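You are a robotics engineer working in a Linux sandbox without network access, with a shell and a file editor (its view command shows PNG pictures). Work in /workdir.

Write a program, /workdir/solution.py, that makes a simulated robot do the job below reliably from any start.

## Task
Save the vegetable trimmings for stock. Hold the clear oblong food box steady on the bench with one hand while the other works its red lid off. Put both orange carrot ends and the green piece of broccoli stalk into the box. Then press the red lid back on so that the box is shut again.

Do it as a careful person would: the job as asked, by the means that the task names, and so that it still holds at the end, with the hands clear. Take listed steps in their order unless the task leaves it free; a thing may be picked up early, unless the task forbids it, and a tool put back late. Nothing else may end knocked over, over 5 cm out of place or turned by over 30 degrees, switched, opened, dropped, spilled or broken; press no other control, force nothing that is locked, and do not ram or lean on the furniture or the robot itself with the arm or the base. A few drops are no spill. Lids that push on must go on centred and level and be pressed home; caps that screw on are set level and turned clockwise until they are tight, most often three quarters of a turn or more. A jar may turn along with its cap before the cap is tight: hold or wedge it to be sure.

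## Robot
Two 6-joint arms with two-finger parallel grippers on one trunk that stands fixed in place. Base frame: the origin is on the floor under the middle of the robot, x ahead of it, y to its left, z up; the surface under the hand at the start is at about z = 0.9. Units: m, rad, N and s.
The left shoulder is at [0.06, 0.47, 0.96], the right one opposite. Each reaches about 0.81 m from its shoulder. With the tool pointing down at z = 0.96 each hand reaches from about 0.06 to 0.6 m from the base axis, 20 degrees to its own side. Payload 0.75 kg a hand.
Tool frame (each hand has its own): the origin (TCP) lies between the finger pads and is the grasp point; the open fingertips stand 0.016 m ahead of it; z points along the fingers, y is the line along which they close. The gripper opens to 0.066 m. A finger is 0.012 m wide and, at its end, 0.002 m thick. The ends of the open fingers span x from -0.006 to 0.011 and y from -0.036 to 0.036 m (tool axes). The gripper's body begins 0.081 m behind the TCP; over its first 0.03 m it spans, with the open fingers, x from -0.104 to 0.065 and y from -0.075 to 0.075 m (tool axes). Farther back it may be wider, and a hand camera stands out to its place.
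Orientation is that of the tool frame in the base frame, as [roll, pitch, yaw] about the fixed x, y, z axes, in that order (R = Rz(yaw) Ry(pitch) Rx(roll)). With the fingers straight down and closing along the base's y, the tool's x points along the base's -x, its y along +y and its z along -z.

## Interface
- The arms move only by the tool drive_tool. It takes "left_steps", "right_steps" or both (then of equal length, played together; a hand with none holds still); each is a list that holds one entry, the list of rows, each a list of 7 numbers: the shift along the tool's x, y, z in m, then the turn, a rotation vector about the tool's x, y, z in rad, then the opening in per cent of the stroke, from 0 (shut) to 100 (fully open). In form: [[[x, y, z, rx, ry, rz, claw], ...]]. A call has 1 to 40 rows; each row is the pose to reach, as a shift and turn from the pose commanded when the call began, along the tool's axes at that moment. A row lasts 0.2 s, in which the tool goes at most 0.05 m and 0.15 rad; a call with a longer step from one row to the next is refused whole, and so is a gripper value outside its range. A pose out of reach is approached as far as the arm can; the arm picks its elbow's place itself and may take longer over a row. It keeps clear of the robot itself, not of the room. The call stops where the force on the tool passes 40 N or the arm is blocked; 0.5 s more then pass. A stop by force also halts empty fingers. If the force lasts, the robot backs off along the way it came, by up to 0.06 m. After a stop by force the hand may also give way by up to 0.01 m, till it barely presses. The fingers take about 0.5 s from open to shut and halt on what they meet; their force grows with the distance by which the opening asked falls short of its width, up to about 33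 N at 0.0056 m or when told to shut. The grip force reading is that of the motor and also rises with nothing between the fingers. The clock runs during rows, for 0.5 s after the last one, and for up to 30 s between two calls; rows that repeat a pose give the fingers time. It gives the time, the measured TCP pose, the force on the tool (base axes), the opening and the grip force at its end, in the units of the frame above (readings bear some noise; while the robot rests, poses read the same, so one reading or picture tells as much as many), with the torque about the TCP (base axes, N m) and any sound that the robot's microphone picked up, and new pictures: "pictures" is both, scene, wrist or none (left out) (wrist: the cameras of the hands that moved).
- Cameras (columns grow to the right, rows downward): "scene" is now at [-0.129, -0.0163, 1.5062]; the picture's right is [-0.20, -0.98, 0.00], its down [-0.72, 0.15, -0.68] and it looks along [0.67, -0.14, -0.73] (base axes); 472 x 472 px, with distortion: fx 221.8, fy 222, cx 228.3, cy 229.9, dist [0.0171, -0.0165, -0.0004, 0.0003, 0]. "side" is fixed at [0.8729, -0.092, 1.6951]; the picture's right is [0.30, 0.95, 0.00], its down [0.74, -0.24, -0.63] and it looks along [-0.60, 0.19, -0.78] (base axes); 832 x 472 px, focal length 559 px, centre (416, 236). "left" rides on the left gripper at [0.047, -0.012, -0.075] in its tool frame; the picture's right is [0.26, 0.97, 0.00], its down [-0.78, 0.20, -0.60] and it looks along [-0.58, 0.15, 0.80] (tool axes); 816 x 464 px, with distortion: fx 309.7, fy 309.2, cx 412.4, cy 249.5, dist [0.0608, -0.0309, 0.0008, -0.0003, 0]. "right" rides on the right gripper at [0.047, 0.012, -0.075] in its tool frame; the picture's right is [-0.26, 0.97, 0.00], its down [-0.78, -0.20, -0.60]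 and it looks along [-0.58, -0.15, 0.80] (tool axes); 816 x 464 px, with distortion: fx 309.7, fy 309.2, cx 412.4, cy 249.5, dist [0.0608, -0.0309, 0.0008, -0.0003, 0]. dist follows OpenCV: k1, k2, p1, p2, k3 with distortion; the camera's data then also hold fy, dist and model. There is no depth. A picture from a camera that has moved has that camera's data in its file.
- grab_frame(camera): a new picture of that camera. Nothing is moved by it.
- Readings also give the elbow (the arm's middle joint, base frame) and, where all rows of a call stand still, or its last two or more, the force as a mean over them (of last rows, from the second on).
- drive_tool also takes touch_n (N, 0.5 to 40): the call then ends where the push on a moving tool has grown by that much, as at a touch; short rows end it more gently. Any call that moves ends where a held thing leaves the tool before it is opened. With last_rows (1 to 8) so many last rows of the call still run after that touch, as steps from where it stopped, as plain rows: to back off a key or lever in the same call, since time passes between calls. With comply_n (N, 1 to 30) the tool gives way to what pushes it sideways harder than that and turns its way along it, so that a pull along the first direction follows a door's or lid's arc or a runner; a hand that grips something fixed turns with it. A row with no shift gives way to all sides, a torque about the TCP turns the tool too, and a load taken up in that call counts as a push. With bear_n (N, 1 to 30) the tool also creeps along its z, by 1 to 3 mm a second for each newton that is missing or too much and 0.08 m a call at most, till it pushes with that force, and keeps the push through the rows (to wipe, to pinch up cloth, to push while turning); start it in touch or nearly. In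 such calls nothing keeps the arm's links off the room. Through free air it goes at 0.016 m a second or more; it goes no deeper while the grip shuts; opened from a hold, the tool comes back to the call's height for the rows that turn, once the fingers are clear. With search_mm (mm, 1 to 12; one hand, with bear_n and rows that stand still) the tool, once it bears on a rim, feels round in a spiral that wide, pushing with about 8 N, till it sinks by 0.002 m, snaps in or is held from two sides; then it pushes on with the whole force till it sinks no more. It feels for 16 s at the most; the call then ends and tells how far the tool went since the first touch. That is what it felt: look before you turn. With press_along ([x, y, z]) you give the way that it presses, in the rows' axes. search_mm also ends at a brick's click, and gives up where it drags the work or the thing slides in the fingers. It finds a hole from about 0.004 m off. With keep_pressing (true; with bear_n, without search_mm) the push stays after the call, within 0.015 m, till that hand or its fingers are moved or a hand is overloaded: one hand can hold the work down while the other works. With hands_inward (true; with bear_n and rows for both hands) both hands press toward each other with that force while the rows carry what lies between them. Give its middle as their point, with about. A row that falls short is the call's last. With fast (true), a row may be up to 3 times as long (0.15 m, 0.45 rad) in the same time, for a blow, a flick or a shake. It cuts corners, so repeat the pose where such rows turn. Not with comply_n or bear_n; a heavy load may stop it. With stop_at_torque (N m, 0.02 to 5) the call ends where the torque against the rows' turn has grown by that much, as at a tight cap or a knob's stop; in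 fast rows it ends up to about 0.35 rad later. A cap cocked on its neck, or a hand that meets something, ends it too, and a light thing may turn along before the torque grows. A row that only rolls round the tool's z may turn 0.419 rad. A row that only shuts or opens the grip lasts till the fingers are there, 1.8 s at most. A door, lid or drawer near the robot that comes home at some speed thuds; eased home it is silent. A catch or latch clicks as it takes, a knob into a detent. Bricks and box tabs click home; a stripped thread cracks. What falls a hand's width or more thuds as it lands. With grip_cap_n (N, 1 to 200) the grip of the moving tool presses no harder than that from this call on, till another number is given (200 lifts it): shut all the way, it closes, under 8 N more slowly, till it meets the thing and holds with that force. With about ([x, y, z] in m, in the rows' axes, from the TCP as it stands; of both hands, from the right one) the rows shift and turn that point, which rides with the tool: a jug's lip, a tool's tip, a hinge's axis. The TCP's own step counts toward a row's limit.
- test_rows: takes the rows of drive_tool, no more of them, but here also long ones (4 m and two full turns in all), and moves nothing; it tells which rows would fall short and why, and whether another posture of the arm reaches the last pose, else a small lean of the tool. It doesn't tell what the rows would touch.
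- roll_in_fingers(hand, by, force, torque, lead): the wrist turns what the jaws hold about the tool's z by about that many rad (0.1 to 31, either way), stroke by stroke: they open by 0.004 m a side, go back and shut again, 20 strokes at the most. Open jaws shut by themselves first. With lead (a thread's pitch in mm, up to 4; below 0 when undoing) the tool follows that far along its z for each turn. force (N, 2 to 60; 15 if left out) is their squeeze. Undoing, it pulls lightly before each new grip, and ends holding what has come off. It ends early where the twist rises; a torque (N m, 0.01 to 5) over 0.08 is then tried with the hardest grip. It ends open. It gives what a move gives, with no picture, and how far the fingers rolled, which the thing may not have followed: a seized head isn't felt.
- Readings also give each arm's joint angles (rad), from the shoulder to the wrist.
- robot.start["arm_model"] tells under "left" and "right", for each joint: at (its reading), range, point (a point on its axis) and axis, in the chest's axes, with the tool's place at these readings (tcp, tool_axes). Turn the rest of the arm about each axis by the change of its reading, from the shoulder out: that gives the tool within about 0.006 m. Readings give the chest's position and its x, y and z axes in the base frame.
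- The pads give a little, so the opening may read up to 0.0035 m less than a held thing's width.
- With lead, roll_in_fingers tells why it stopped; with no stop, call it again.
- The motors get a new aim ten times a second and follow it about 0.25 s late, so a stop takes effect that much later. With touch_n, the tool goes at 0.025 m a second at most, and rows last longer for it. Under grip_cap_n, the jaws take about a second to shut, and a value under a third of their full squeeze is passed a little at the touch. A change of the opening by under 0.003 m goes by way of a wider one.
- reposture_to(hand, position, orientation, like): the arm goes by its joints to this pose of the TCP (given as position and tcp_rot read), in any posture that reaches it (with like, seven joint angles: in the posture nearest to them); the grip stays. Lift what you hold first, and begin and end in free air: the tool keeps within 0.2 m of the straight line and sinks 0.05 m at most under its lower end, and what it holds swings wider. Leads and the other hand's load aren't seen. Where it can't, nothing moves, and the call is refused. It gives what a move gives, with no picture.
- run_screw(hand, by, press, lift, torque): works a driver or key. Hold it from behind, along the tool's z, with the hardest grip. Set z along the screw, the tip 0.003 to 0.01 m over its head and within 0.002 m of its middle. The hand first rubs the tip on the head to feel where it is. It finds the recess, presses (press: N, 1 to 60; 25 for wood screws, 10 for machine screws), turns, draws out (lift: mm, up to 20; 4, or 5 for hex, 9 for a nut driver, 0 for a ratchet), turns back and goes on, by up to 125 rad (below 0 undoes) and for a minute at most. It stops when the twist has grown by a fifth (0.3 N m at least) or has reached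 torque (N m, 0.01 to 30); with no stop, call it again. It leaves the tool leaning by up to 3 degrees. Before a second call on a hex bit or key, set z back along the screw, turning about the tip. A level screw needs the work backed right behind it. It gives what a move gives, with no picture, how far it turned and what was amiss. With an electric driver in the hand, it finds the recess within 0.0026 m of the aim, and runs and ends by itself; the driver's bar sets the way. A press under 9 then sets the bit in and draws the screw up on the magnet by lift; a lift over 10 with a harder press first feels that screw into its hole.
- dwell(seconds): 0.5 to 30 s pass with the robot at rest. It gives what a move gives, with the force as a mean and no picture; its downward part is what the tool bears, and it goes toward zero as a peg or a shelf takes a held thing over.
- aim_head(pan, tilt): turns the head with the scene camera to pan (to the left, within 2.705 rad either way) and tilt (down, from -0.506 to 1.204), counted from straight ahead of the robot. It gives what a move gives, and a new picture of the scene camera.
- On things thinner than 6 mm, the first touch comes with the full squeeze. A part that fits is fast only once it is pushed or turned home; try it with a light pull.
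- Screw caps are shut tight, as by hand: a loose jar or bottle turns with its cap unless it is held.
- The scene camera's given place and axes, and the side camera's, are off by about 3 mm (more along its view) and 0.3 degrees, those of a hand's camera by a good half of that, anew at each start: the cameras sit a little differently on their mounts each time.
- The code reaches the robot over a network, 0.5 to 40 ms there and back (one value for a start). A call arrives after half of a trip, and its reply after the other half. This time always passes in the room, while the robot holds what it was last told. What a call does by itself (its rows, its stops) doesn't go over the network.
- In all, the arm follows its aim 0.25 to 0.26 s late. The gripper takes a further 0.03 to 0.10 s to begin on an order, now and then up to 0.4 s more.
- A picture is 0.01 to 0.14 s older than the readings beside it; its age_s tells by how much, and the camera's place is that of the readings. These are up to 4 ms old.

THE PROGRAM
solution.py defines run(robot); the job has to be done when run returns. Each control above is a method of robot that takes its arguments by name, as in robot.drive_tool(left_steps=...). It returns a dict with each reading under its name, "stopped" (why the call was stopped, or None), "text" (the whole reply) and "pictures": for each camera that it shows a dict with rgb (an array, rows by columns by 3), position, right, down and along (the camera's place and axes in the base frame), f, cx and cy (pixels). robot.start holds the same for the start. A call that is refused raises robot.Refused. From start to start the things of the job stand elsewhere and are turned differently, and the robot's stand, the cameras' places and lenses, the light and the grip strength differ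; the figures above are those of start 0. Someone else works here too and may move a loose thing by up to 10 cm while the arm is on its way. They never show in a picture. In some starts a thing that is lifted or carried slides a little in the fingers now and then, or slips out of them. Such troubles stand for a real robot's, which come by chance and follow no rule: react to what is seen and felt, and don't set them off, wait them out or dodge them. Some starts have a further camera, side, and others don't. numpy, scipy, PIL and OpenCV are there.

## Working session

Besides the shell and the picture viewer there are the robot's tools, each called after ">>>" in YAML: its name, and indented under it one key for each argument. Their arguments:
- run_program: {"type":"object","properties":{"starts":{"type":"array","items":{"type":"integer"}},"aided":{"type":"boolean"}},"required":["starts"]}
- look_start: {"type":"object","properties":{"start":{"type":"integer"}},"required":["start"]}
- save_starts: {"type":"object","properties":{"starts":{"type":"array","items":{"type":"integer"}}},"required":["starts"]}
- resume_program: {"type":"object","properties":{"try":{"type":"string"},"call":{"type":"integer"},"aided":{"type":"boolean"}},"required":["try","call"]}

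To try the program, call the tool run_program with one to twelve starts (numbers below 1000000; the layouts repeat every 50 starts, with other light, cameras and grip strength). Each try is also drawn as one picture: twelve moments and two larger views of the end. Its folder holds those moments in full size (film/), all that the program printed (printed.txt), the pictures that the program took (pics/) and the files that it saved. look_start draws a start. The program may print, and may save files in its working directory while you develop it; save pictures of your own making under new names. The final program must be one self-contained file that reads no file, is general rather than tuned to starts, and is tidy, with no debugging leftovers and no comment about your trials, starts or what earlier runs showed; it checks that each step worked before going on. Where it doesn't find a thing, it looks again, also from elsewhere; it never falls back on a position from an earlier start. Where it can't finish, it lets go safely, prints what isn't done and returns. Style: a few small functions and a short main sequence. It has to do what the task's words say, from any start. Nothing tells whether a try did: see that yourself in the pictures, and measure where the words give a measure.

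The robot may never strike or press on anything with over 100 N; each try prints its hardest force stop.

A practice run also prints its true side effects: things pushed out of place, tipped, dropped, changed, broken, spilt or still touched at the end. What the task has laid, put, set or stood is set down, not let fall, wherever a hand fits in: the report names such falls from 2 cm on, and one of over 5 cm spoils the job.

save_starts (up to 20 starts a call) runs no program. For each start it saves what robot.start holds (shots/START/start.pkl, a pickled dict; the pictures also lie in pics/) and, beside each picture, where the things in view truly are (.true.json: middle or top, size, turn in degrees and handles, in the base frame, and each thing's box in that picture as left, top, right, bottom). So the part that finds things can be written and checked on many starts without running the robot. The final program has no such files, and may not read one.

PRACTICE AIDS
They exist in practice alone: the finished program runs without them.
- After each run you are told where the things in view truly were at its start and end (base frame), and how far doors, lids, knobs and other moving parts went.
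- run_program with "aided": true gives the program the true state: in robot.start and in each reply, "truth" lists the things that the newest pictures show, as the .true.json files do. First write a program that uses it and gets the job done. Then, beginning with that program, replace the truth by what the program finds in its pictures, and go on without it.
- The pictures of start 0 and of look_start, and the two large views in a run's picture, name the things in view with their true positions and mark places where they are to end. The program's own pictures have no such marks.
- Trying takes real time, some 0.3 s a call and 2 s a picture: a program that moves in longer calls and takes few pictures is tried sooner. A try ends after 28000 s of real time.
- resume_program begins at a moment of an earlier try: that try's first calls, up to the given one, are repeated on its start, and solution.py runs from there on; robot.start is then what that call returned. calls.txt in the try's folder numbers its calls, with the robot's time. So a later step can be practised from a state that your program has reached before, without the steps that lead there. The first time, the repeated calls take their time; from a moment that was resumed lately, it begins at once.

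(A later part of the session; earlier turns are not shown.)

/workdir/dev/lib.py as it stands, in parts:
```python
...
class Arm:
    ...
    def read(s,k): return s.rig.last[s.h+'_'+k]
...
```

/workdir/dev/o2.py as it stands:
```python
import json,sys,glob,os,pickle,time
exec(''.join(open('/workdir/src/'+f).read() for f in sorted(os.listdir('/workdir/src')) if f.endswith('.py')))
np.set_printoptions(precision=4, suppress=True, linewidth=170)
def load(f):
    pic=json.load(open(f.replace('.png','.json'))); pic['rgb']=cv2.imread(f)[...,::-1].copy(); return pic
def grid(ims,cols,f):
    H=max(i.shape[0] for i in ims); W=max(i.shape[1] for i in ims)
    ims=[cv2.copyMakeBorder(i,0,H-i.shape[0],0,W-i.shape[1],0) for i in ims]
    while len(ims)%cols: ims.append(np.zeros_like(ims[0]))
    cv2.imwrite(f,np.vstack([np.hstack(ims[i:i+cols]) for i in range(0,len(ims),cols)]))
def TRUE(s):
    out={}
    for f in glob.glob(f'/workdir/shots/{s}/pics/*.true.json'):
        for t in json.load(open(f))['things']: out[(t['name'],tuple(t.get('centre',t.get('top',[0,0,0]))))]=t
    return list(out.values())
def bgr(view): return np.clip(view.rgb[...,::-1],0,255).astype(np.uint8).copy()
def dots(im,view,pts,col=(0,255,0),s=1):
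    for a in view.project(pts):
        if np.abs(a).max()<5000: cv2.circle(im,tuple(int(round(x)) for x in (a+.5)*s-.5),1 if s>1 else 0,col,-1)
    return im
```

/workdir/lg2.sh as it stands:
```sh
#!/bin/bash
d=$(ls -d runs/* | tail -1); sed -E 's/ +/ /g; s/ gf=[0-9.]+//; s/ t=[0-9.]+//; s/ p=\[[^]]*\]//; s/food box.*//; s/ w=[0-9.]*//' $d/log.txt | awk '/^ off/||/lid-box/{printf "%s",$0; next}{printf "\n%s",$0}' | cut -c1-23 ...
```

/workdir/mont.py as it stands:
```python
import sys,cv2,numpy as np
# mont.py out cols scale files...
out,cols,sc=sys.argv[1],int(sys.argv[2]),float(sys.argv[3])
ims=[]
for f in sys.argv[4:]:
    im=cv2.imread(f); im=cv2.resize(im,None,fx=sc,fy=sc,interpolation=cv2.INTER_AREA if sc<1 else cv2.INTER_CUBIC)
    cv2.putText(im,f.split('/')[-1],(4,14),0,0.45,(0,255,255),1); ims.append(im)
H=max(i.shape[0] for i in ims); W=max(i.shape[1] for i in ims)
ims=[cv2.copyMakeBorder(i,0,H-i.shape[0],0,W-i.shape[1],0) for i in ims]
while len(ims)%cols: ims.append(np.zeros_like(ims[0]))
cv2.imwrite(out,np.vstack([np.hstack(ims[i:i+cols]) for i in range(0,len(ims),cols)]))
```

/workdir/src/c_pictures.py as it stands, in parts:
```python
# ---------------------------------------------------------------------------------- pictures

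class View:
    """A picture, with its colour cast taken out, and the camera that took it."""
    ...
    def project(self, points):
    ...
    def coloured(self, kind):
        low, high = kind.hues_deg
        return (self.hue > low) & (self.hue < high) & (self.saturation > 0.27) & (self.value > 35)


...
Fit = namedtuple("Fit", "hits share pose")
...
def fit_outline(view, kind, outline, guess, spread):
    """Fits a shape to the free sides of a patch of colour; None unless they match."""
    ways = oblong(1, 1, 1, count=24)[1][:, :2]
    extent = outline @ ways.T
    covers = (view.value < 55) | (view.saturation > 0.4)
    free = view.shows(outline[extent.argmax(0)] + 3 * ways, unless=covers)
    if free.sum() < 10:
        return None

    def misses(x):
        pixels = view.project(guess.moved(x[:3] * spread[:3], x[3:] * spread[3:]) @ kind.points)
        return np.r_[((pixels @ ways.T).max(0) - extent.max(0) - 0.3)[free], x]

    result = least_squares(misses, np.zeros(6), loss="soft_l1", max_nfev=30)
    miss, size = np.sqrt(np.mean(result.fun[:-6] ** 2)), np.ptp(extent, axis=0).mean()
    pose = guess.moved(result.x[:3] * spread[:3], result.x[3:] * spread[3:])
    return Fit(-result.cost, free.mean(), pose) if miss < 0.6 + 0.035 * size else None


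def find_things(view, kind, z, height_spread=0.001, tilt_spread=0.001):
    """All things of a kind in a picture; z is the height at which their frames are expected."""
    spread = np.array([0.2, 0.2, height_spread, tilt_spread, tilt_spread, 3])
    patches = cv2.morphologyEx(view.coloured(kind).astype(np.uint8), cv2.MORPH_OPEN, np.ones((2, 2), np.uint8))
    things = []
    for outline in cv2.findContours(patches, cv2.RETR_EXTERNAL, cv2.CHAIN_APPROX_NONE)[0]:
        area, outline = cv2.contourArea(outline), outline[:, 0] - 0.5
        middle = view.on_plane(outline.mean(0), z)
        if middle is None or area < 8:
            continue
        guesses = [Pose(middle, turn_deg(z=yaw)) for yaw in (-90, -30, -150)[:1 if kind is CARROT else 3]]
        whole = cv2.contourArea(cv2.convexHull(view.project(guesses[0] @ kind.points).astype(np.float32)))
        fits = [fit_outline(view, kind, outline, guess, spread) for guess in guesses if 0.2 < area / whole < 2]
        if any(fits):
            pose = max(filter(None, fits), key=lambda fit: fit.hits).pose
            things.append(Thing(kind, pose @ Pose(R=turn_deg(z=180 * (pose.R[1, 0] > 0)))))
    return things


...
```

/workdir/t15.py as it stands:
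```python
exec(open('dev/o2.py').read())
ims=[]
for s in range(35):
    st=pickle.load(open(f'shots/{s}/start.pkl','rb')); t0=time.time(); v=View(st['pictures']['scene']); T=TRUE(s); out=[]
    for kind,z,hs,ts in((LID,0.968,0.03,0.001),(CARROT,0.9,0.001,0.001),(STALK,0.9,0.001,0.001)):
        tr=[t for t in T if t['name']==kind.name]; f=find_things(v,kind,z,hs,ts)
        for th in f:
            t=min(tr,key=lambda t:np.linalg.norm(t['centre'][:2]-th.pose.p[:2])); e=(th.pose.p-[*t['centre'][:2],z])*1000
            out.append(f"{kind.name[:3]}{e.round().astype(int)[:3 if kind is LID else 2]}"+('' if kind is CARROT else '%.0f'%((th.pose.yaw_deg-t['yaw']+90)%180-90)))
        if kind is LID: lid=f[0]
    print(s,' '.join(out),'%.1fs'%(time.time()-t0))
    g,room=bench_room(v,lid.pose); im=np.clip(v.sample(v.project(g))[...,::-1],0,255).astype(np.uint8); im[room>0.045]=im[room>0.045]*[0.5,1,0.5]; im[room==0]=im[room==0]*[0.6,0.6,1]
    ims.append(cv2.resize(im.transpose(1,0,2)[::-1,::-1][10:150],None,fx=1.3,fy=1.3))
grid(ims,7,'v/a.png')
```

```bash
cd /workdir && python3 mont.py v/a.png 3 1.0 shots/{0,3,7,13,21,27}/pics/000_scene.png && python3 t15.py 2>&1 | cut -c1-200 ; python3 mont.py v/b.png 3 1.2 shots/{0,3,7,13,21,27}/pics/000_scene.png
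```

```text
0 lid[-9 -1  4]0 lid[419 436 -87]83 car[-5 -1] 0.2s
1 lid[-9  5 11]-0 lid[398 433 -69]84 lid[1150  743 -135]2 car[1 2] car[2 1] bro[0 1]-2 0.2s
2 lid[-9  9  6]0 lid[395 436 -68]84 car[-2  7] car[-2  7] car[ 329 -230] bro[-3  6]-2 0.2s
3 lid[-3  1  7]0 car[2 0] car[2 2] 0.1s
4 lid[-7  3  8]-0 car[1 3] car[1 5] car[725 774] bro[2 2]3 0.2s
5 lid[-5  3  4]-1 lid[411 436 -79]85 car[-1  2] car[-2  2] 0.2s
6 lid[-4  4 11]-1 lid[410 436 -64]85 car[11  4] car[10  2] bro[8 2]-5 0.2s
7 lid[-5 -1  6]-1 car[ 3 -1] car[ 3 -2] car[ 457 -358] bro[ 2 -3]-1 0.2s
8 lid[-3  5  5]-0 lid[412 434 -76]85 lid[1198  757 -143]5 car[3 2] car[4 2] bro[3 2]-0 0.3s
9 lid[-8  6 12]0 car[3 2] car[3 2] bro[0 2]-5 0.1s
10 lid[0 4 4]0 car[4 3] car[4 3] 0.1s
11 lid[-3  4  4]-0 lid[402 431 -66]84 car[4 3] car[3 3] 0.2s
12 lid[-6  4  6]-0 lid[413 438 -74]84 car[3 4] car[4 3] bro[1 2]-0 0.2s
13 lid[-7  4  5]-1 lid[396 428 -68]85 car[0 1] car[0 0] car[ 399 -180] bro[-1  0]-3 0.2s
14 lid[-6  0 11]-1 car[6 1] car[ 7 -1] car[1459  660] bro[ 5 -1]-0 0.2s
15 lid[-6 -3  3]-0 car[-2 -4] car[ 0 -3] car[821 157] 0.2s
16 lid[-9  4 11]-0 lid[402 439 -65]85 car[4 5] car[4 4] 0.2s
17 lid[-8  3  5]-1 lid[405 432 -78]85 lid[1187  748 -162]-1 car[-2  0] car[-1  0] 0.2s
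18 lid[-12   3  14]0 lid[405 434 -72]85 lid[1162  749 -133]6 car[2 0] car[ 3 -1] bro[ 0 -1]-1 0.2s
19 lid[-4  0  9]-0 lid[408 426 -69]84 lid[1169  730 -129]5 car[ 6 -4] car[ 5 -4] bro[ 4 -4]-1 0.2s
20 lid[-2  0  9]-0 lid[412 435 -72]84 car[ 6 -1] car[ 7 -2] 0.2s
21 lid[-13  -1  11]-0 lid[ 540  496 -184]85 car[-2 -3] car[-1 -4] bro[-3 -3]-6 0.2s
22 lid[-5 -1  8]-0 lid[398 426 -66]85 lid[1473  822 -279]81 car[ 3 -2] car[ 4 -3] bro[ 2 -2]-3 0.3s
23 lid[-7  1  6]1 lid[402 430 -74]84 car[-2 -2] car[-2 -2] 0.2s
24 lid[-11   5   4]0 lid[398 437 -80]85 car[-9  2] car[-8  5] bro[-8  1]2 0.2s
25 lid[-11   2   5]-1 lid[433 443 -98]83 car[-4  0] car[-4  1] 0.2s
26 lid[-6 -3  0]-1 lid[413 430 -85]85 car[-5 -5] car[-5 -4] 0.2s
27 lid[-14   0  12]1 lid[392 426 -67]84 lid[1148  735 -131]1 car[-152 -216] car[-3 -4] car[-1 -4] bro[-3 -3]6 0.3s
28 lid[-4 -6  5]-0 lid[415 423 -78]84 lid[1184  735 -146]2 car[ 4 -8] car[ 4 -8] bro[-2 -7]-14 0.2s
29 lid[-5  6  8]-1 car[5 4] 0.2s
30 lid[-7  4 15]-0 lid[407 437 -64]85 car[9 5] car[10  2] 0.2s
31 lid[0 0 5]-0 lid[425 436 -84]83 car[ 7 -1] car[ 7 -2] 0.2s
32 lid[-5  2 13]-1 lid[401 431 -61]85 lid[1179  752 -133]1 car[7 1] car[10 -1] bro[6 0]-0 0.2s
33 lid[-6 -3 12]-0 lid[409 429 -69]85 lid[1187  760 -135]6 car[ 5 -4] car[ 8 -4] bro[ 4 -4]-7 0.3s
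34 lid[-9 10  7]0 lid[414 441 -78]85 lid[1223  765 -150]6 car[-1  7] car[1 9] bro[-1  6]9 0.3s
```

View /workdir/v/b.png

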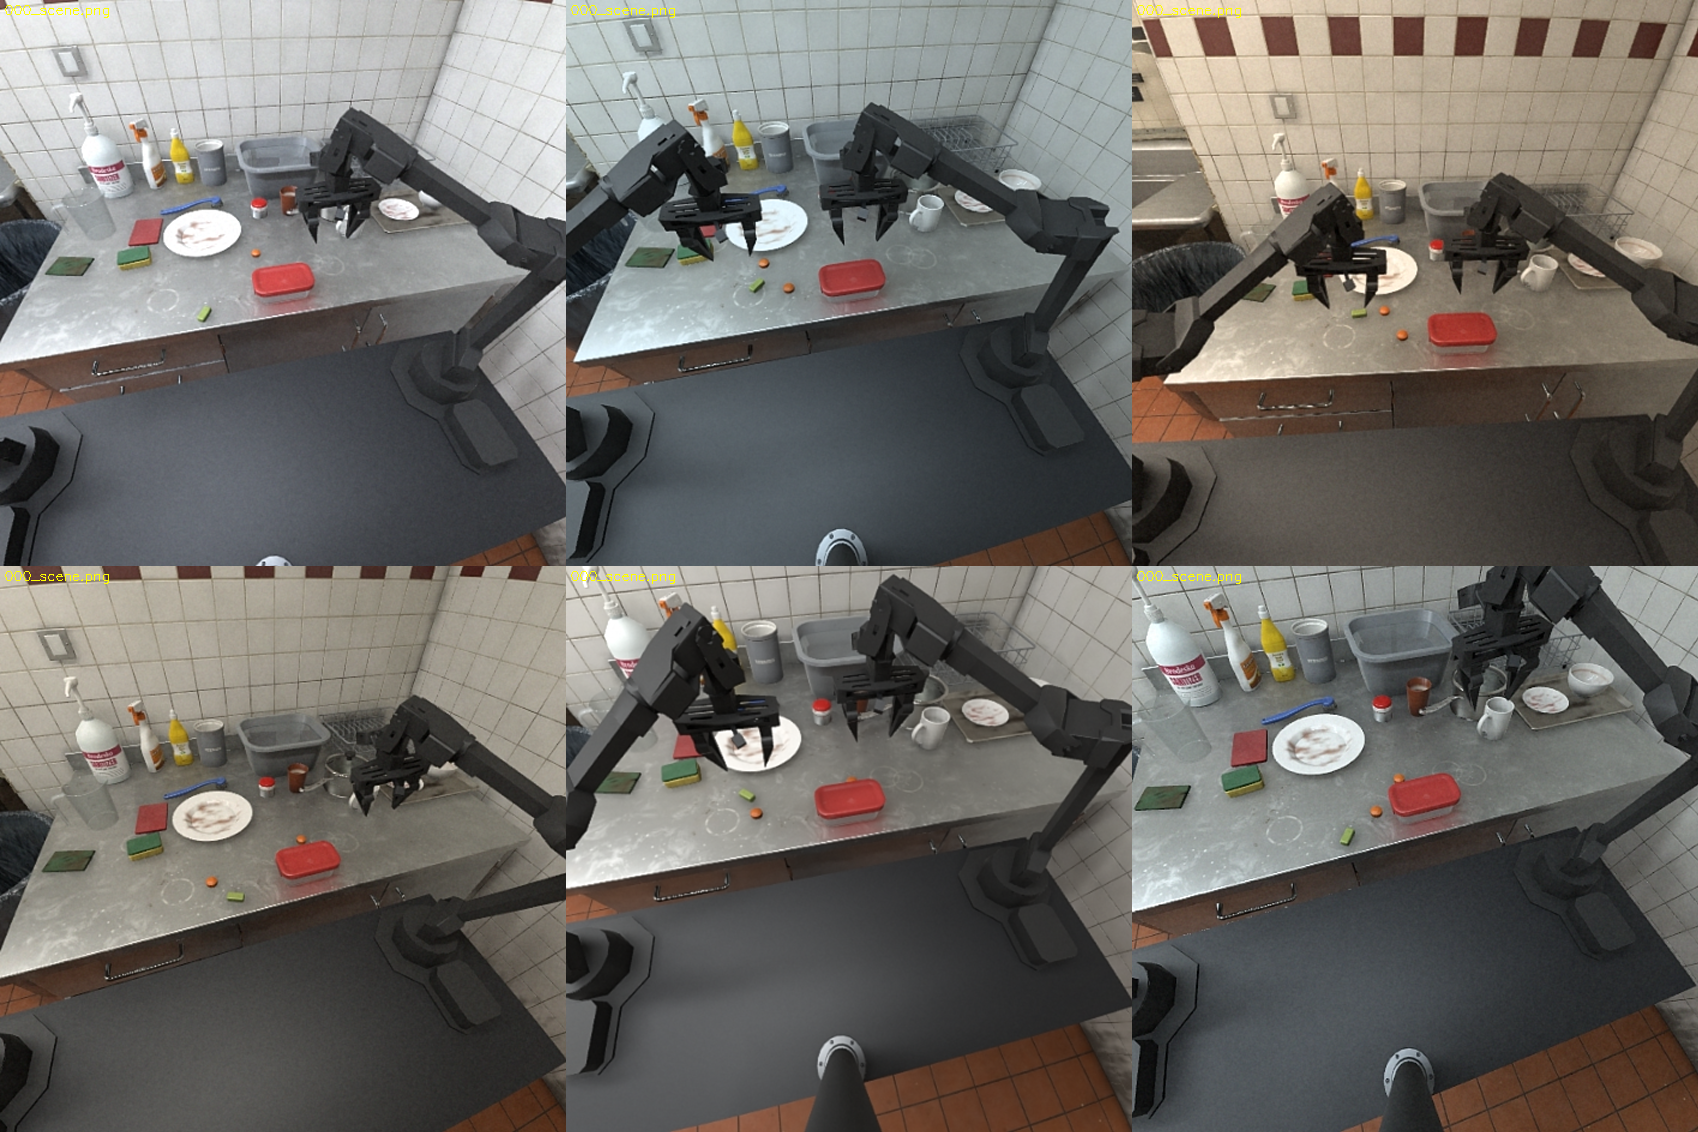

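```bash
cd /workdir && cat > t16.py <<'EOF'
exec(open('dev/o2.py').read())
ims=[]
for s in range(35):
    st=pickle.load(open(f'shots/{s}/start.pkl','rb')); v=View(st['pictures']['scene']); T=TRUE(s)
    t=[t for t in T if t['name']==STALK.name][0]; u=v.project(np.array(t['centre'])).round().astype(int)
    w=(slice(u[1]-14,u[1]+14),slice(u[0]-14,u[0]+14))
    m=v.coloured(STALK)[w]; sat=v.saturation[w]; top=sat>0.35
    c=bgr(v)[w]; im=np.hstack([c,np.dstack([m*255]*3).astype(np.uint8)])
    f=find_things(v,STALK,0.9)
    print(s,len(f),m.sum(),np.percentile(v.hue[w][top],[5,50,95]).round(),np.percentile(sat[top],[50,95]).round(2),np.percentile(v.value[w][top],[5,50,95]).round())
    im=cv2.resize(im,None,fx=4,fy=4,interpolation=cv2.INTER_NEAREST); cv2.putText(im,f'{s}:{len(f)}',(2,12),0,0.4,(0,0,255)); ims.append(im)
grid(ims,7,'v/a.png')
EOF
python3 t16.py
```

```text
0 0 77 [77. 79. 84.] [0.38 0.46] [ 66. 198. 212.]
1 1 109 [72. 74. 78.] [0.41 0.46] [ 98. 197. 217.]
2 1 99 [75. 78. 81.] [0.4  0.46] [ 76. 159. 166.]
3 0 74 [72. 75. 82.] [0.39 0.53] [ 51. 143. 167.]
4 1 60 [21. 69. 74.] [0.4  0.65] [ 20. 151. 185.]
5 0 92 [77. 78. 80.] [0.39 0.49] [ 54. 133. 165.]
6 1 78 [ 0.  2. 79.] [0.48 0.66] [ 82. 154. 166.]
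7 1 67 [32. 73. 78.] [0.39 0.53] [ 22.  82. 168.]
8 1 70 [ 2. 72. 75.] [0.42 0.63] [ 66. 173. 188.]
9 1 80 [68. 73. 75.] [0.42 0.49] [ 62. 138. 148.]
10 0 62 [ 1. 74. 75.] [0.41 0.56] [ 67. 142. 155.]
11 0 75 [76. 78. 83.] [0.4  0.52] [ 43. 170. 181.]
12 1 72 [74. 75. 77.] [0.4  0.44] [ 69. 164. 168.]
13 1 95 [73. 76. 78.] [0.39 0.48] [ 64. 156. 161.]
14 1 86 [20. 73. 75.] [0.44 0.71] [ 46. 137. 192.]
15 0 70 [21. 77. 81.] [0.4  0.59] [ 44. 133. 178.]
16 0 81 [67. 74. 76.] [0.4 0.5] [ 49. 133. 140.]
17 0 67 [-1.  1. 79.] [0.57 0.68] [ 73. 156. 172.]
18 1 78 [70. 72. 76.] [0.4  0.44] [ 76. 171. 175.]
19 1 138 [74. 75. 79.] [0.42 0.51] [ 62. 154. 168.]
20 0 58 [74. 77. 79.] [0.39 0.5 ] [ 58. 195. 201.]
21 1 81 [22. 71. 72.] [0.42 0.71] [ 66. 170. 190.]
22 1 105 [76. 77. 82.] [0.38 0.41] [ 72. 156. 160.]
23 0 106 [76. 78. 79.] [0.39 0.42] [ 88. 199. 204.]
24 1 94 [71. 76. 77.] [0.4 0.5] [ 68. 156. 162.]
25 0 70 [73. 75. 76.] [0.39 0.49] [ 52. 148. 160.]
26 0 57 [-0. 21. 78.] [0.52 0.65] [ 94. 184. 233.]
27 1 111 [73. 75. 80.] [0.42 0.5 ] [ 57. 163. 170.]
28 1 79 [74. 75. 79.] [0.39 0.42] [ 79. 167. 174.]
29 0 71 [72. 73. 78.] [0.39 0.42] [ 80. 173. 188.]
30 0 100 [74. 76. 77.] [0.38 0.42] [ 86. 174. 182.]
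31 0 74 [75. 77. 82.] [0.38 0.45] [ 80. 181. 187.]
32 1 98 [73. 75. 79.] [0.4  0.46] [ 75. 171. 183.]
33 1 67 [71. 75. 78.] [0.39 0.5 ] [ 56.  78. 157.]
34 1 81 [68. 72. 74.] [0.41 0.57] [ 55. 157. 181.]
```

View /workdir/v/a.png

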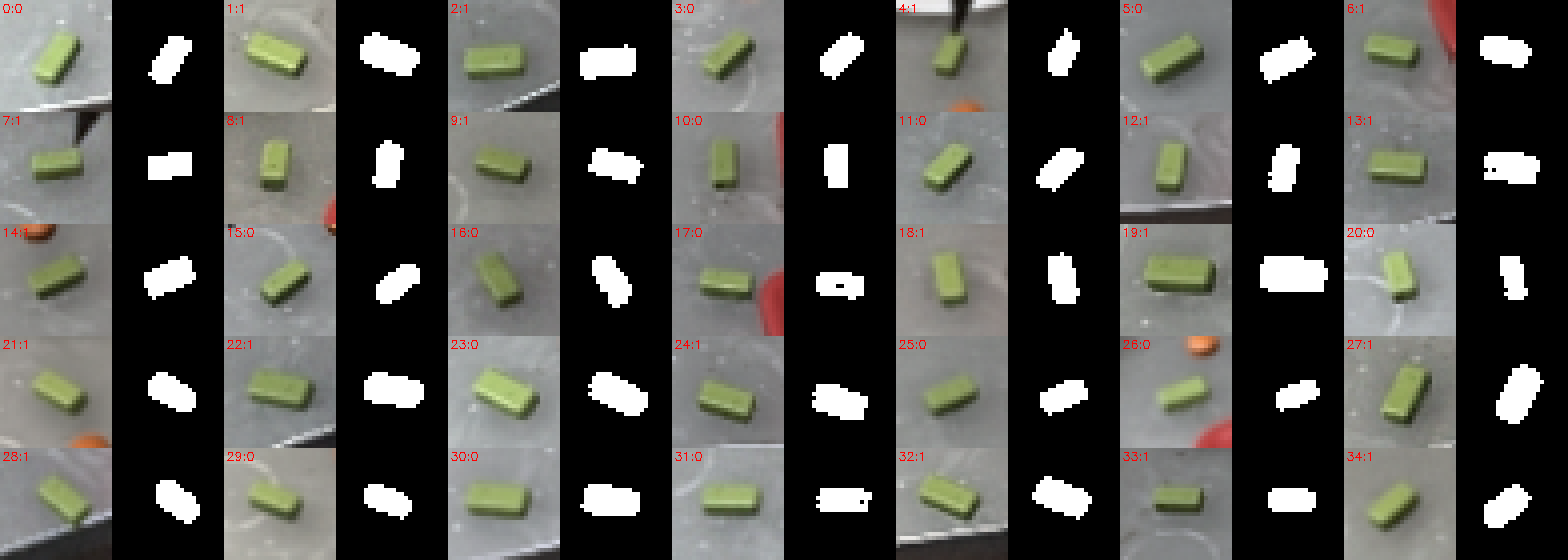

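```bash
cd /workdir && cat > t17.py <<'EOF'
exec(open('dev/o2.py').read())
c=[]
for f in glob.glob('runs/*/pics/*.png')+glob.glob('shots/*/pics/*.png'):
    if 'scene' in f or 'side' in f: continue
    im=cv2.imread(f); h=cv2.cvtColor(im,cv2.COLOR_BGR2HSV)
    m=((h[...,0]>32)&(h[...,0]<44)&(h[...,1]>75)&(h[...,2]>50)).astype(np.uint8)
    n,l,stt,ce=cv2.connectedComponentsWithStats(m)
    for i in range(1,n):
        x,y,w,hh,a=stt[i]
        if a>500 and x>5 and y>5 and x+w<810 and y+hh<458: c.append((a,f,x,y,w,hh))
c.sort(reverse=True); ims=[]; seen=set()
for a,f,x,y,w,hh in c:
    k=(f.split('/')[1],a//150)
    if k in seen: continue
    seen.add(k)
    im=cv2.imread(f); r=max(w,hh)//2+10; cx,cy=x+w//2,y+hh//2
    t=cv2.resize(im[max(0,cy-r):cy+r,max(0,cx-r):cx+r],(240,240),interpolation=cv2.INTER_CUBIC); cv2.putText(t,f[-32:],(2,12),0,0.4,(0,0,255)); ims.append(t); print(a,f)
    if len(ims)==24: break
grid(ims,6,'v/a.png')
EOF
python3 t17.py
```

```text
1281 shots/18/pics/000_right.png
1257 shots/10/pics/000_left.png
1245 shots/16/pics/000_right.png
1161 shots/10/pics/000_right.png
1146 shots/16/pics/000_left.png
1056 shots/3/pics/000_right.png
1033 shots/21/pics/000_right.png
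1018 shots/20/pics/000_left.png
975 shots/14/pics/000_left.png
975 runs/020_start14/pics/000_left.png
943 runs/020_start2/pics/040_right.png
866 shots/9/pics/000_right.png
775 shots/5/pics/000_right.png
748 shots/3/pics/000_left.png
654 shots/7/pics/000_left.png
642 shots/33/pics/000_left.png
626 shots/21/pics/000_left.png
608 shots/15/pics/000_left.png
597 runs/020_start2/pics/019_right.png
533 shots/4/pics/000_left.png
```

View /workdir/v/a.png

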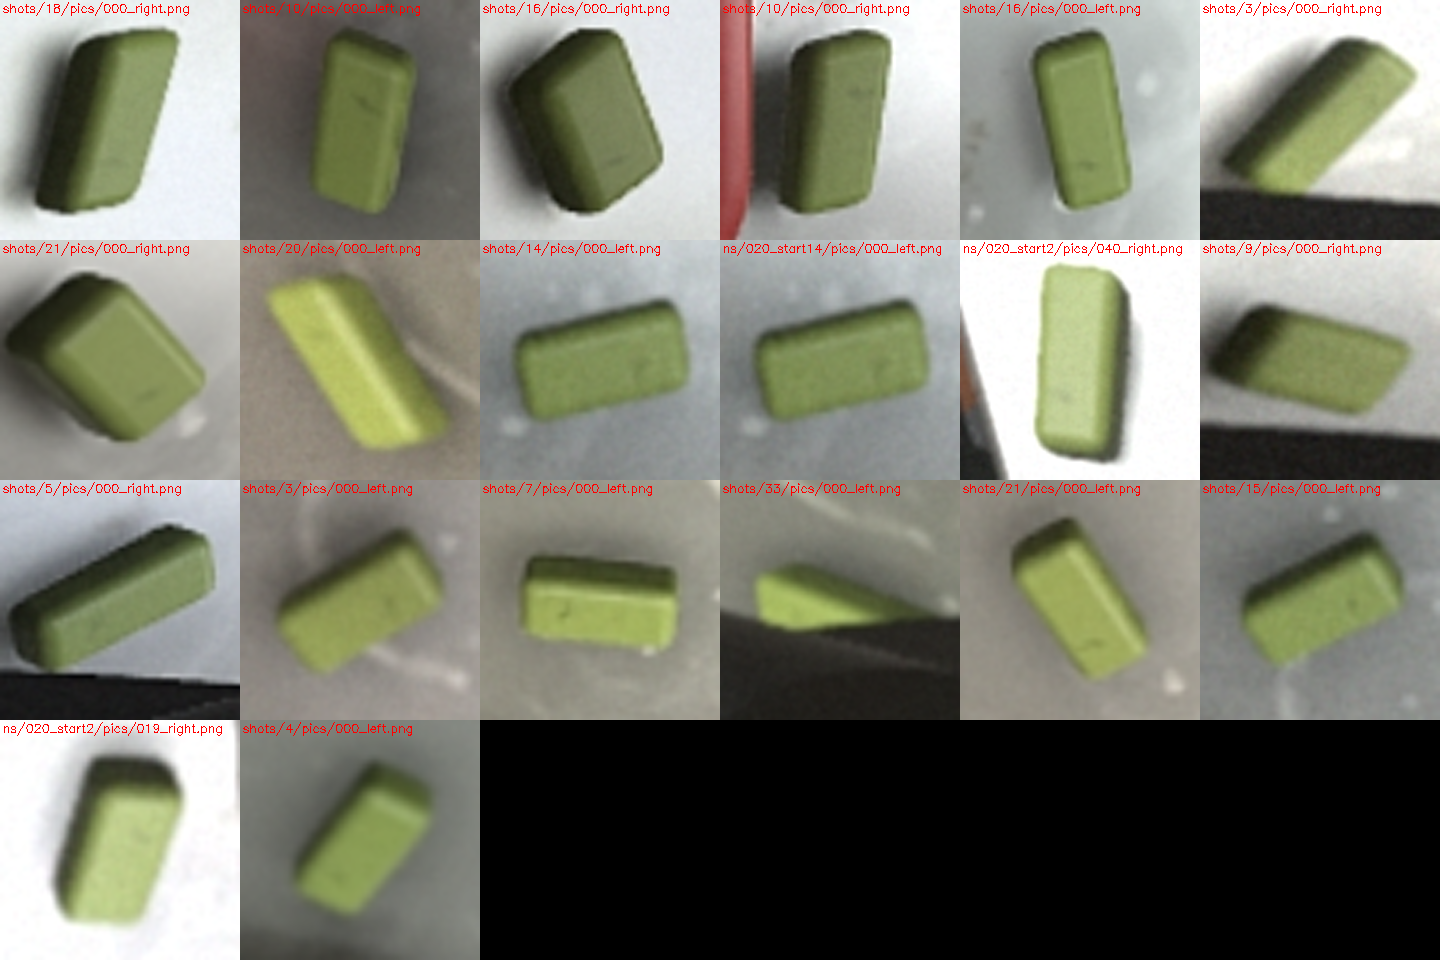

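```bash
cd /workdir && cat > t18.py <<'EOF'
exec(open('dev/o2.py').read())
import inspect
src=open('src/c_pictures.py').read()
src=src.replace("    return Fit(-result.cost","    print('   ',kind.name,round(miss,2),round(size,1),free.sum(),result.fun[:-6].mean().round(2),result.nfev,result.x.round(2)) if kind is STALK else 0\n    return Fit(-result.cost").replace("    if free.sum() < 10:\n","    if free.sum() < 10:\n        print('  notfree')\n").replace("        fits = [fit","        print('  area',round(area/whole,2),middle)\n        fits = [fit")
exec(src)
for s in (0,3,5,10,11,20,1):
    st=pickle.load(open(f'shots/{s}/start.pkl','rb')); v=View(st['pictures']['scene']); print(s); find_things(v,STALK,0.9)
EOF
python3 t18.py
```

```text
0
  area 0.55 [0.3231 0.0829 0.9   ]
    broccoli stalk 0.99 10.3 24 0.87 26 [-0.03 -0.01 -0.16  0.01  0.01  0.4 ]
    broccoli stalk 0.99 10.3 24 0.87 23 [-0.03 -0.01 -0.16  0.01  0.02  0.05]
    broccoli stalk 0.99 10.3 24 0.87 24 [-0.03 -0.01 -0.16 -0.    0.02 -0.3 ]
3
  area 0.56 [0.3788 0.1294 0.9   ]
    broccoli stalk 1.19 9.7 24 1.04 22 [-0.03 -0.01 -0.17  0.02  0.01  0.36]
    broccoli stalk 1.19 9.7 24 1.04 19 [-0.03 -0.01 -0.17  0.01  0.02  0.01]
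    broccoli stalk 2.08 9.7 24 0.8 19 [-0.04 -0.01 -0.09 -0.    0.02  0.02]
5
  area 0.59 [0.4051 0.0818 0.9   ]
    broccoli stalk 1.39 10.9 24 1.2 30 [-0.03 -0.01 -0.2   0.01  0.    0.24]
    broccoli stalk 1.39 10.9 24 1.19 30 [-0.03 -0.01 -0.2   0.01  0.01 -0.11]
    broccoli stalk 2.07 10.9 24 0.74 20 [-0.04 -0.01 -0.1  -0.01  0.02  0.02]
10
  area 0.48 [ 0.3631 -0.0188  0.9   ]
    broccoli stalk 2.16 9.1 24 1.38 30 [-0.03 -0.   -0.14 -0.    0.   -0.05]
    broccoli stalk 0.98 9.1 24 0.93 13 [-0.03 -0.   -0.16  0.    0.02  0.17]
    broccoli stalk 0.98 9.1 24 0.93 14 [-0.03 -0.   -0.16 -0.01  0.02 -0.18]
11
  area 0.56 [ 0.4684 -0.0749  0.9   ]
    broccoli stalk 1.05 10.0 24 0.89 12 [-0.04  0.   -0.15  0.02  0.01  0.28]
    broccoli stalk 1.05 10.0 24 0.89 11 [-0.04  0.   -0.15  0.01  0.02 -0.07]
    broccoli stalk 1.04 10.0 24 0.89 23 [-0.04  0.   -0.15  0.02 -0.    0.63]
20
  area 0.41 [0.3956 0.1618 0.9   ]
    broccoli stalk 1.1 8.9 24 1.08 30 [-0.03 -0.01 -0.17 -0.02  0.01 -0.41]
    broccoli stalk 1.11 8.9 24 1.08 8 [-0.03 -0.01 -0.17  0.    0.02  0.28]
    broccoli stalk 1.1 8.9 24 1.08 5 [-0.03 -0.01 -0.17 -0.01  0.02 -0.06]
1
  area 0.71 [ 0.2891 -0.0279  0.9   ]
    broccoli stalk 0.61 12.2 24 0.54 12 [-0.03 -0.   -0.13 -0.01  0.   -0.24]
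    broccoli stalk 2.2 12.2 24 0.37 11 [-0.03 -0.   -0.06  0.    0.01  0.06]
    broccoli stalk 0.61 12.2 24 0.54 10 [-0.03 -0.   -0.13 -0.01  0.01  0.1 ]
```

```bash
cd /workdir && grep -n -i "snap" runs/*/log.txt | cut -c1-260; sed -E 's/ +/ /g; s/ gf=[0-9.]+//; s/ t=[0-9.]+//; s/ p=\[[^]]*\]//; s/food box.*//; s/ w=[0-9.]*//' runs/018_start0/log.txt | awk '/^ off/||/lid-box/{printf "%s",$0; next}{printf "\n%s",$0}' | cut -c1-200 | tail -32; cat dev/e10.py; python3 - <<'EOF'
import pickle
st=pickle.load(open('/workdir/shots/0/start.pkl','rb')); print(st['arm_model']['right']); print(st.keys())
EOF
```

```text
runs/018_start0/log.txt:98:[81] up right t=98.4 p=[ 0.3511 -0.1451  1.0246] cmd-p=[ 0.9  0.8 14. ] F=[0.6, 0.8, -7.4] w=0.0266 gf=0.0  ['heard: snap'] food box [0.392, -0.18, 0.93] y-100.0 t0 | lid [0.393, -0.18, 0.961] y-100.0 t0
[75] [6, -7, -5] 7 7 right cmd-p=[-1.1 -1.5 9.2] F=[10.8, 12.5, 2.4]  off [0.7 1.2 0.6] [-0. -0.4 0.1] lid-box [-3. -9. 21.] -1.0 tilt 11 0 [0.383, -0.175, 0.93]
[76] [8, -7, -5] 0 7 right cmd-p=[ 0.5 -0.7 7.6] F=[10.3, 12.2, 0.4]  off [-0.9 0.4 2.1] [-0.1 -0.2 -0.1] lid-box [ -1. -11. 12.] -1.0 tilt 9 0 [0.382, -0.178, 0.93]
[77] [8, 7, -5] 0 7 right cmd-p=[ 2.4 1.3 -1.4] F=[-11.0, -7.8, -4.3]  off [-1. 0.5 1.4] [-0.3 -0.3 -0.2] lid-box [-0. -1. 11.] 0.0 tilt 9 0 [0.386, -0.179, 0.93]
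[78] [8, 9, -7] 0 0 right cmd-p=[ 2.9 1.1 -2.4] F=[-11.0, -8.1, -3.1]  off [-1.5 0.5 2.2] [ 0.1 -0.2 0.1] lid-box [0. 0. 3.] 0.0 tilt 1 0 [0.387, -0.179, 0.93]
[79] [8, 9, -10] 0 0 right cmd-p=[ 0.8 -1. -8.5] F=[-7.2, -2.8, 3.5]  off [-0.6 1.2 4.8] [ 0.4 -0.4 0.1] lid-box [0. 0. 2.] 0.0 tilt 1 0 [0.388, -0.179, 0.93]
[80] let go right cmd-p=[ 0.8 -1.1 -8.2] F=[-2.3, -1.2, 6.5]  lid-box [0. 1. 1.] 0.0 tilt 0 0 [0.392, -0.18, 0.93]
[81] up right cmd-p=[ 0.9 0.8 14. ] F=[0.6, 0.8, -7.4] ['heard: snap']  off [ 0.4 -2.3 -1. ] [-0. -0.1 -0.3] lid-box [0. 1. 2.] 0.0 tilt 0 0 [0.392, -0.18, 0.93]
 sees right [-2.6 3.2 3.5] [-0.3 -0.3 -0.9] 76 0.68 tip [-35.5 -47.9 37.8]
[83] over right cmd-p=[1.2 1.3 0.4] F=[-12.4, -10.0, -5.0]  off [ 2.3 -0.4 -0.1] [ 0.1 -0.1 -0.1]
[84] on right cmd-p=[-1. 1.2 -6.3] F=[2.8, 2.5, 5.7]  off [-0.4 0.9 3.3] [-0.2 -0.3 0.1]
kept 84
[85] press right cmd-p=[-0.9 0.8 -6.4] F=[1.8, 0.4, 5.9]  lid-box [0. 1. 2.] 0.0 tilt 0 0 [0.392, -0.18, 0.93]

[86] press right cmd-p=[-0.8 0.2 -5.7] F=[2.3, 1.7, 6.3]  lid-box [0. 1. 2.] 0.0 tilt 0 0 [0.392, -0.18, 0.93]

[87] press right cmd-p=[-1.1 0. -7.8] F=[5.1, 2.4, 12.1]  lid-box [0. 0. 2.] 0.0 tilt 0 0 [0.393, -0.18, 0.93]

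[88] press right cmd-p=[ -1.4 -0.2 -10.6] F=[6.8, 4.8, 17.9]  lid-box [ 1. -0. 2.] 0.0 tilt 0 0 [0.393, -0.179, 0.93]

[89] press right cmd-p=[ -1.4 -0.2 -13.6] F=[6.7, 6.3, 21.0]  lid-box [ 1. -0. 2.] 0.0 tilt 0 0 [0.393, -0.179, 0.93]

[90] press right cmd-p=[ -1.6 -0.3 -16.5] F=[3.1, 1.9, 21.4]  lid-box [0. 0. 1.] 0.0 tilt 0 0 [0.393, -0.179, 0.93]

[91] press right cmd-p=[ -1.9 -0.5 -19.6] F=[5.0, 3.4, 25.1]  lid-box [0. 1. 1.] 0.0 tilt 0 0 [0.393, -0.179, 0.93]

[92] press right cmd-p=[ -2.8 -1.1 -22.4] F=[4.2, 3.9, 28.6]  lid-box [0. 1. 1.] 0.0 tilt 0 0 [0.394, -0.178, 0.93]

[93] press right cmd-p=[ -3. -1.2 -25.3] F=[4.2, 3.5, 32.5]  lid-box [0. 1. 1.] 0.0 tilt 0 0 [0.394, -0.178, 0.93]

[94] press right cmd-p=[ -3.2 -1.3 -28.2] F=[6.8, 5.1, 35.6]  lid-box [0. 0. 1.] 0.0 tilt 0 0 [0.395, -0.178, 0.93]

[95] up right cmd-p=[3.3 1.1 1.5] F=[-12.8, -8.9, -6.4]  off [-1.8 -0.1 -4.4] [-0.1 -0. -0.1] lid-box [0. 1. 2.] 0.0 tilt 0 0 [0.393, -0.179, 0.93]
def run(robot):
    rig=Rig(robot); L,R=Hand(rig.left),Hand(rig.right)
    c=np.array(thing(robot.start,'lid')[0]['centre']); lid=(np.array([c[0],c[1],0.968]),rz(-90))
    R.go(c+[0,-0.16,0.14],aim(0,90),tries=1); R.look()
    lid=hold_box(L,lid)
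    if L.a.read('grip_width')<0.054: return
    lid=pinch_rim(R,lid)
    for i in range(12):
        R.a.shove([0,0,0.003],tag='lift')
        if popped(rig): break
    R.report(lid); p0,R0=R.pose()
    for d in(0.006,0.012,0.02,0.035):
        R.go(p0+[0,0,d],R0,tries=1,step=0.004,tag='up',pictures='both'); log('     L',L.a.read('grip_width'),L.a.read('grip_force'))
        R.report((lid[0]+R.pose()[0]-p0,lid[1]),0.004,0.1)
    rig.look('side'); rig.look('left')
    R.go(p0+[0,-0.21,0.04],R0,tries=1,tag='aside',pictures='both')
    R.go(p0+[0,-0.21,-0.03],R0,tries=1,tag='down',pictures='both'); R.report((lid[0]+R.pose()[0]-p0,lid[1]),0.004,0.1)
    R.go(p0+[0,-0.21,-0.043],R0,tries=1,step=0.004,tag='down',pictures='both',free=False); R.report((lid[0]+R.pose()[0]-p0,lid[1]),0.004,0.1)
    R.a.jaws(40,3,pictures='both',tag='let go')
    R.go(p0+[0,-0.21,0.04],R0,tries=1,tag='up',pictures='both')
    rig.look('left'); L.a.jaws(100,3,tag='L open',pictures='both'); p,Rl=L.pose()
    L.go(p-Rl[:,2]*0.05,Rl,tries=1,step=0.008,tag='L back',pictures='both')
    L.go(p-Rl[:,2]*0.07+[0,0,0.07],Rl,tries=1,tag='L back',pictures='both')
    L.go(p-Rl[:,2]*0.10+[0,0.05,0.16],Rl,tries=1,tag='L back',pictures='both')
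    for tip,Rl in(([0.0,0,0.12],aim(90,90)),([0,0,0.05],aim(90,90)),([0.08,0,0.06],aim(180,65,180)),([0.12,0,0.06],aim(180,50)),([0,-0.07,0.05],aim(90,60))):
        R.go(*at(lid,tip,Rl),tries=1,grip=100,tag='view',pictures='both')
    rig.look('side')
{'at': [0.85382, -0.02513, 0.0, 1.22766, 0.00262, 1.94918, 0.85155], 'range': [[-3.05433, 3.05433], [-1.81514, 1.22173], [0.0, 0.0], [0.03491, 3.10669], [-3.05433, 3.05433], [-1.8326, 2.19911], [-3.05433, 3.05433]], 'point': [[0.06, -0.47, -0.048], [0.06, -0.47, 0.0], [0.06, -0.47, 0.0], [0.0942, -0.4308, 0.3014], [0.2168, -0.2902, 0.3734], [0.2781, -0.2199, 0.4094], [0.2772, -0.2205, 0.3047]], 'axis': [[0.0, 0.0, 1.0], [-0.7538, 0.6571, 0.0], [0.0, 0.0, 0.0], [-0.7538, 0.6571, 0.0], [0.6131, 0.7032, 0.36], [-0.7544, 0.6564, 0.0024], [-0.0084, -0.0061, -0.9999]], 'slides': [False, False, False, False, False, False, False], 'tcp': [0.2765, -0.2211, 0.2097], 'tool_axes': [[-1.0, -0.0023, 0.0077], [-0.0024, 1.0, -0.006], [-0.0076, -0.006, -1.0]]}
dict_keys(['stopped', 'text', 'time', 'left_position', 'left_tcp_rot', 'left_ft_force', 'left_moment', 'left_grip_width', 'left_grip_force', 'left_joint angles', 'left_elbow', 'right_position', 'right_tcp_rot', 'right_ft_force', 'right_moment', 'right_grip_width', 'right_grip_force', 'right_joint angles', 'right_elbow', 'chest position', 'chest axes', 'head pan, tilt', 'pictures', 'arm_model'])
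```

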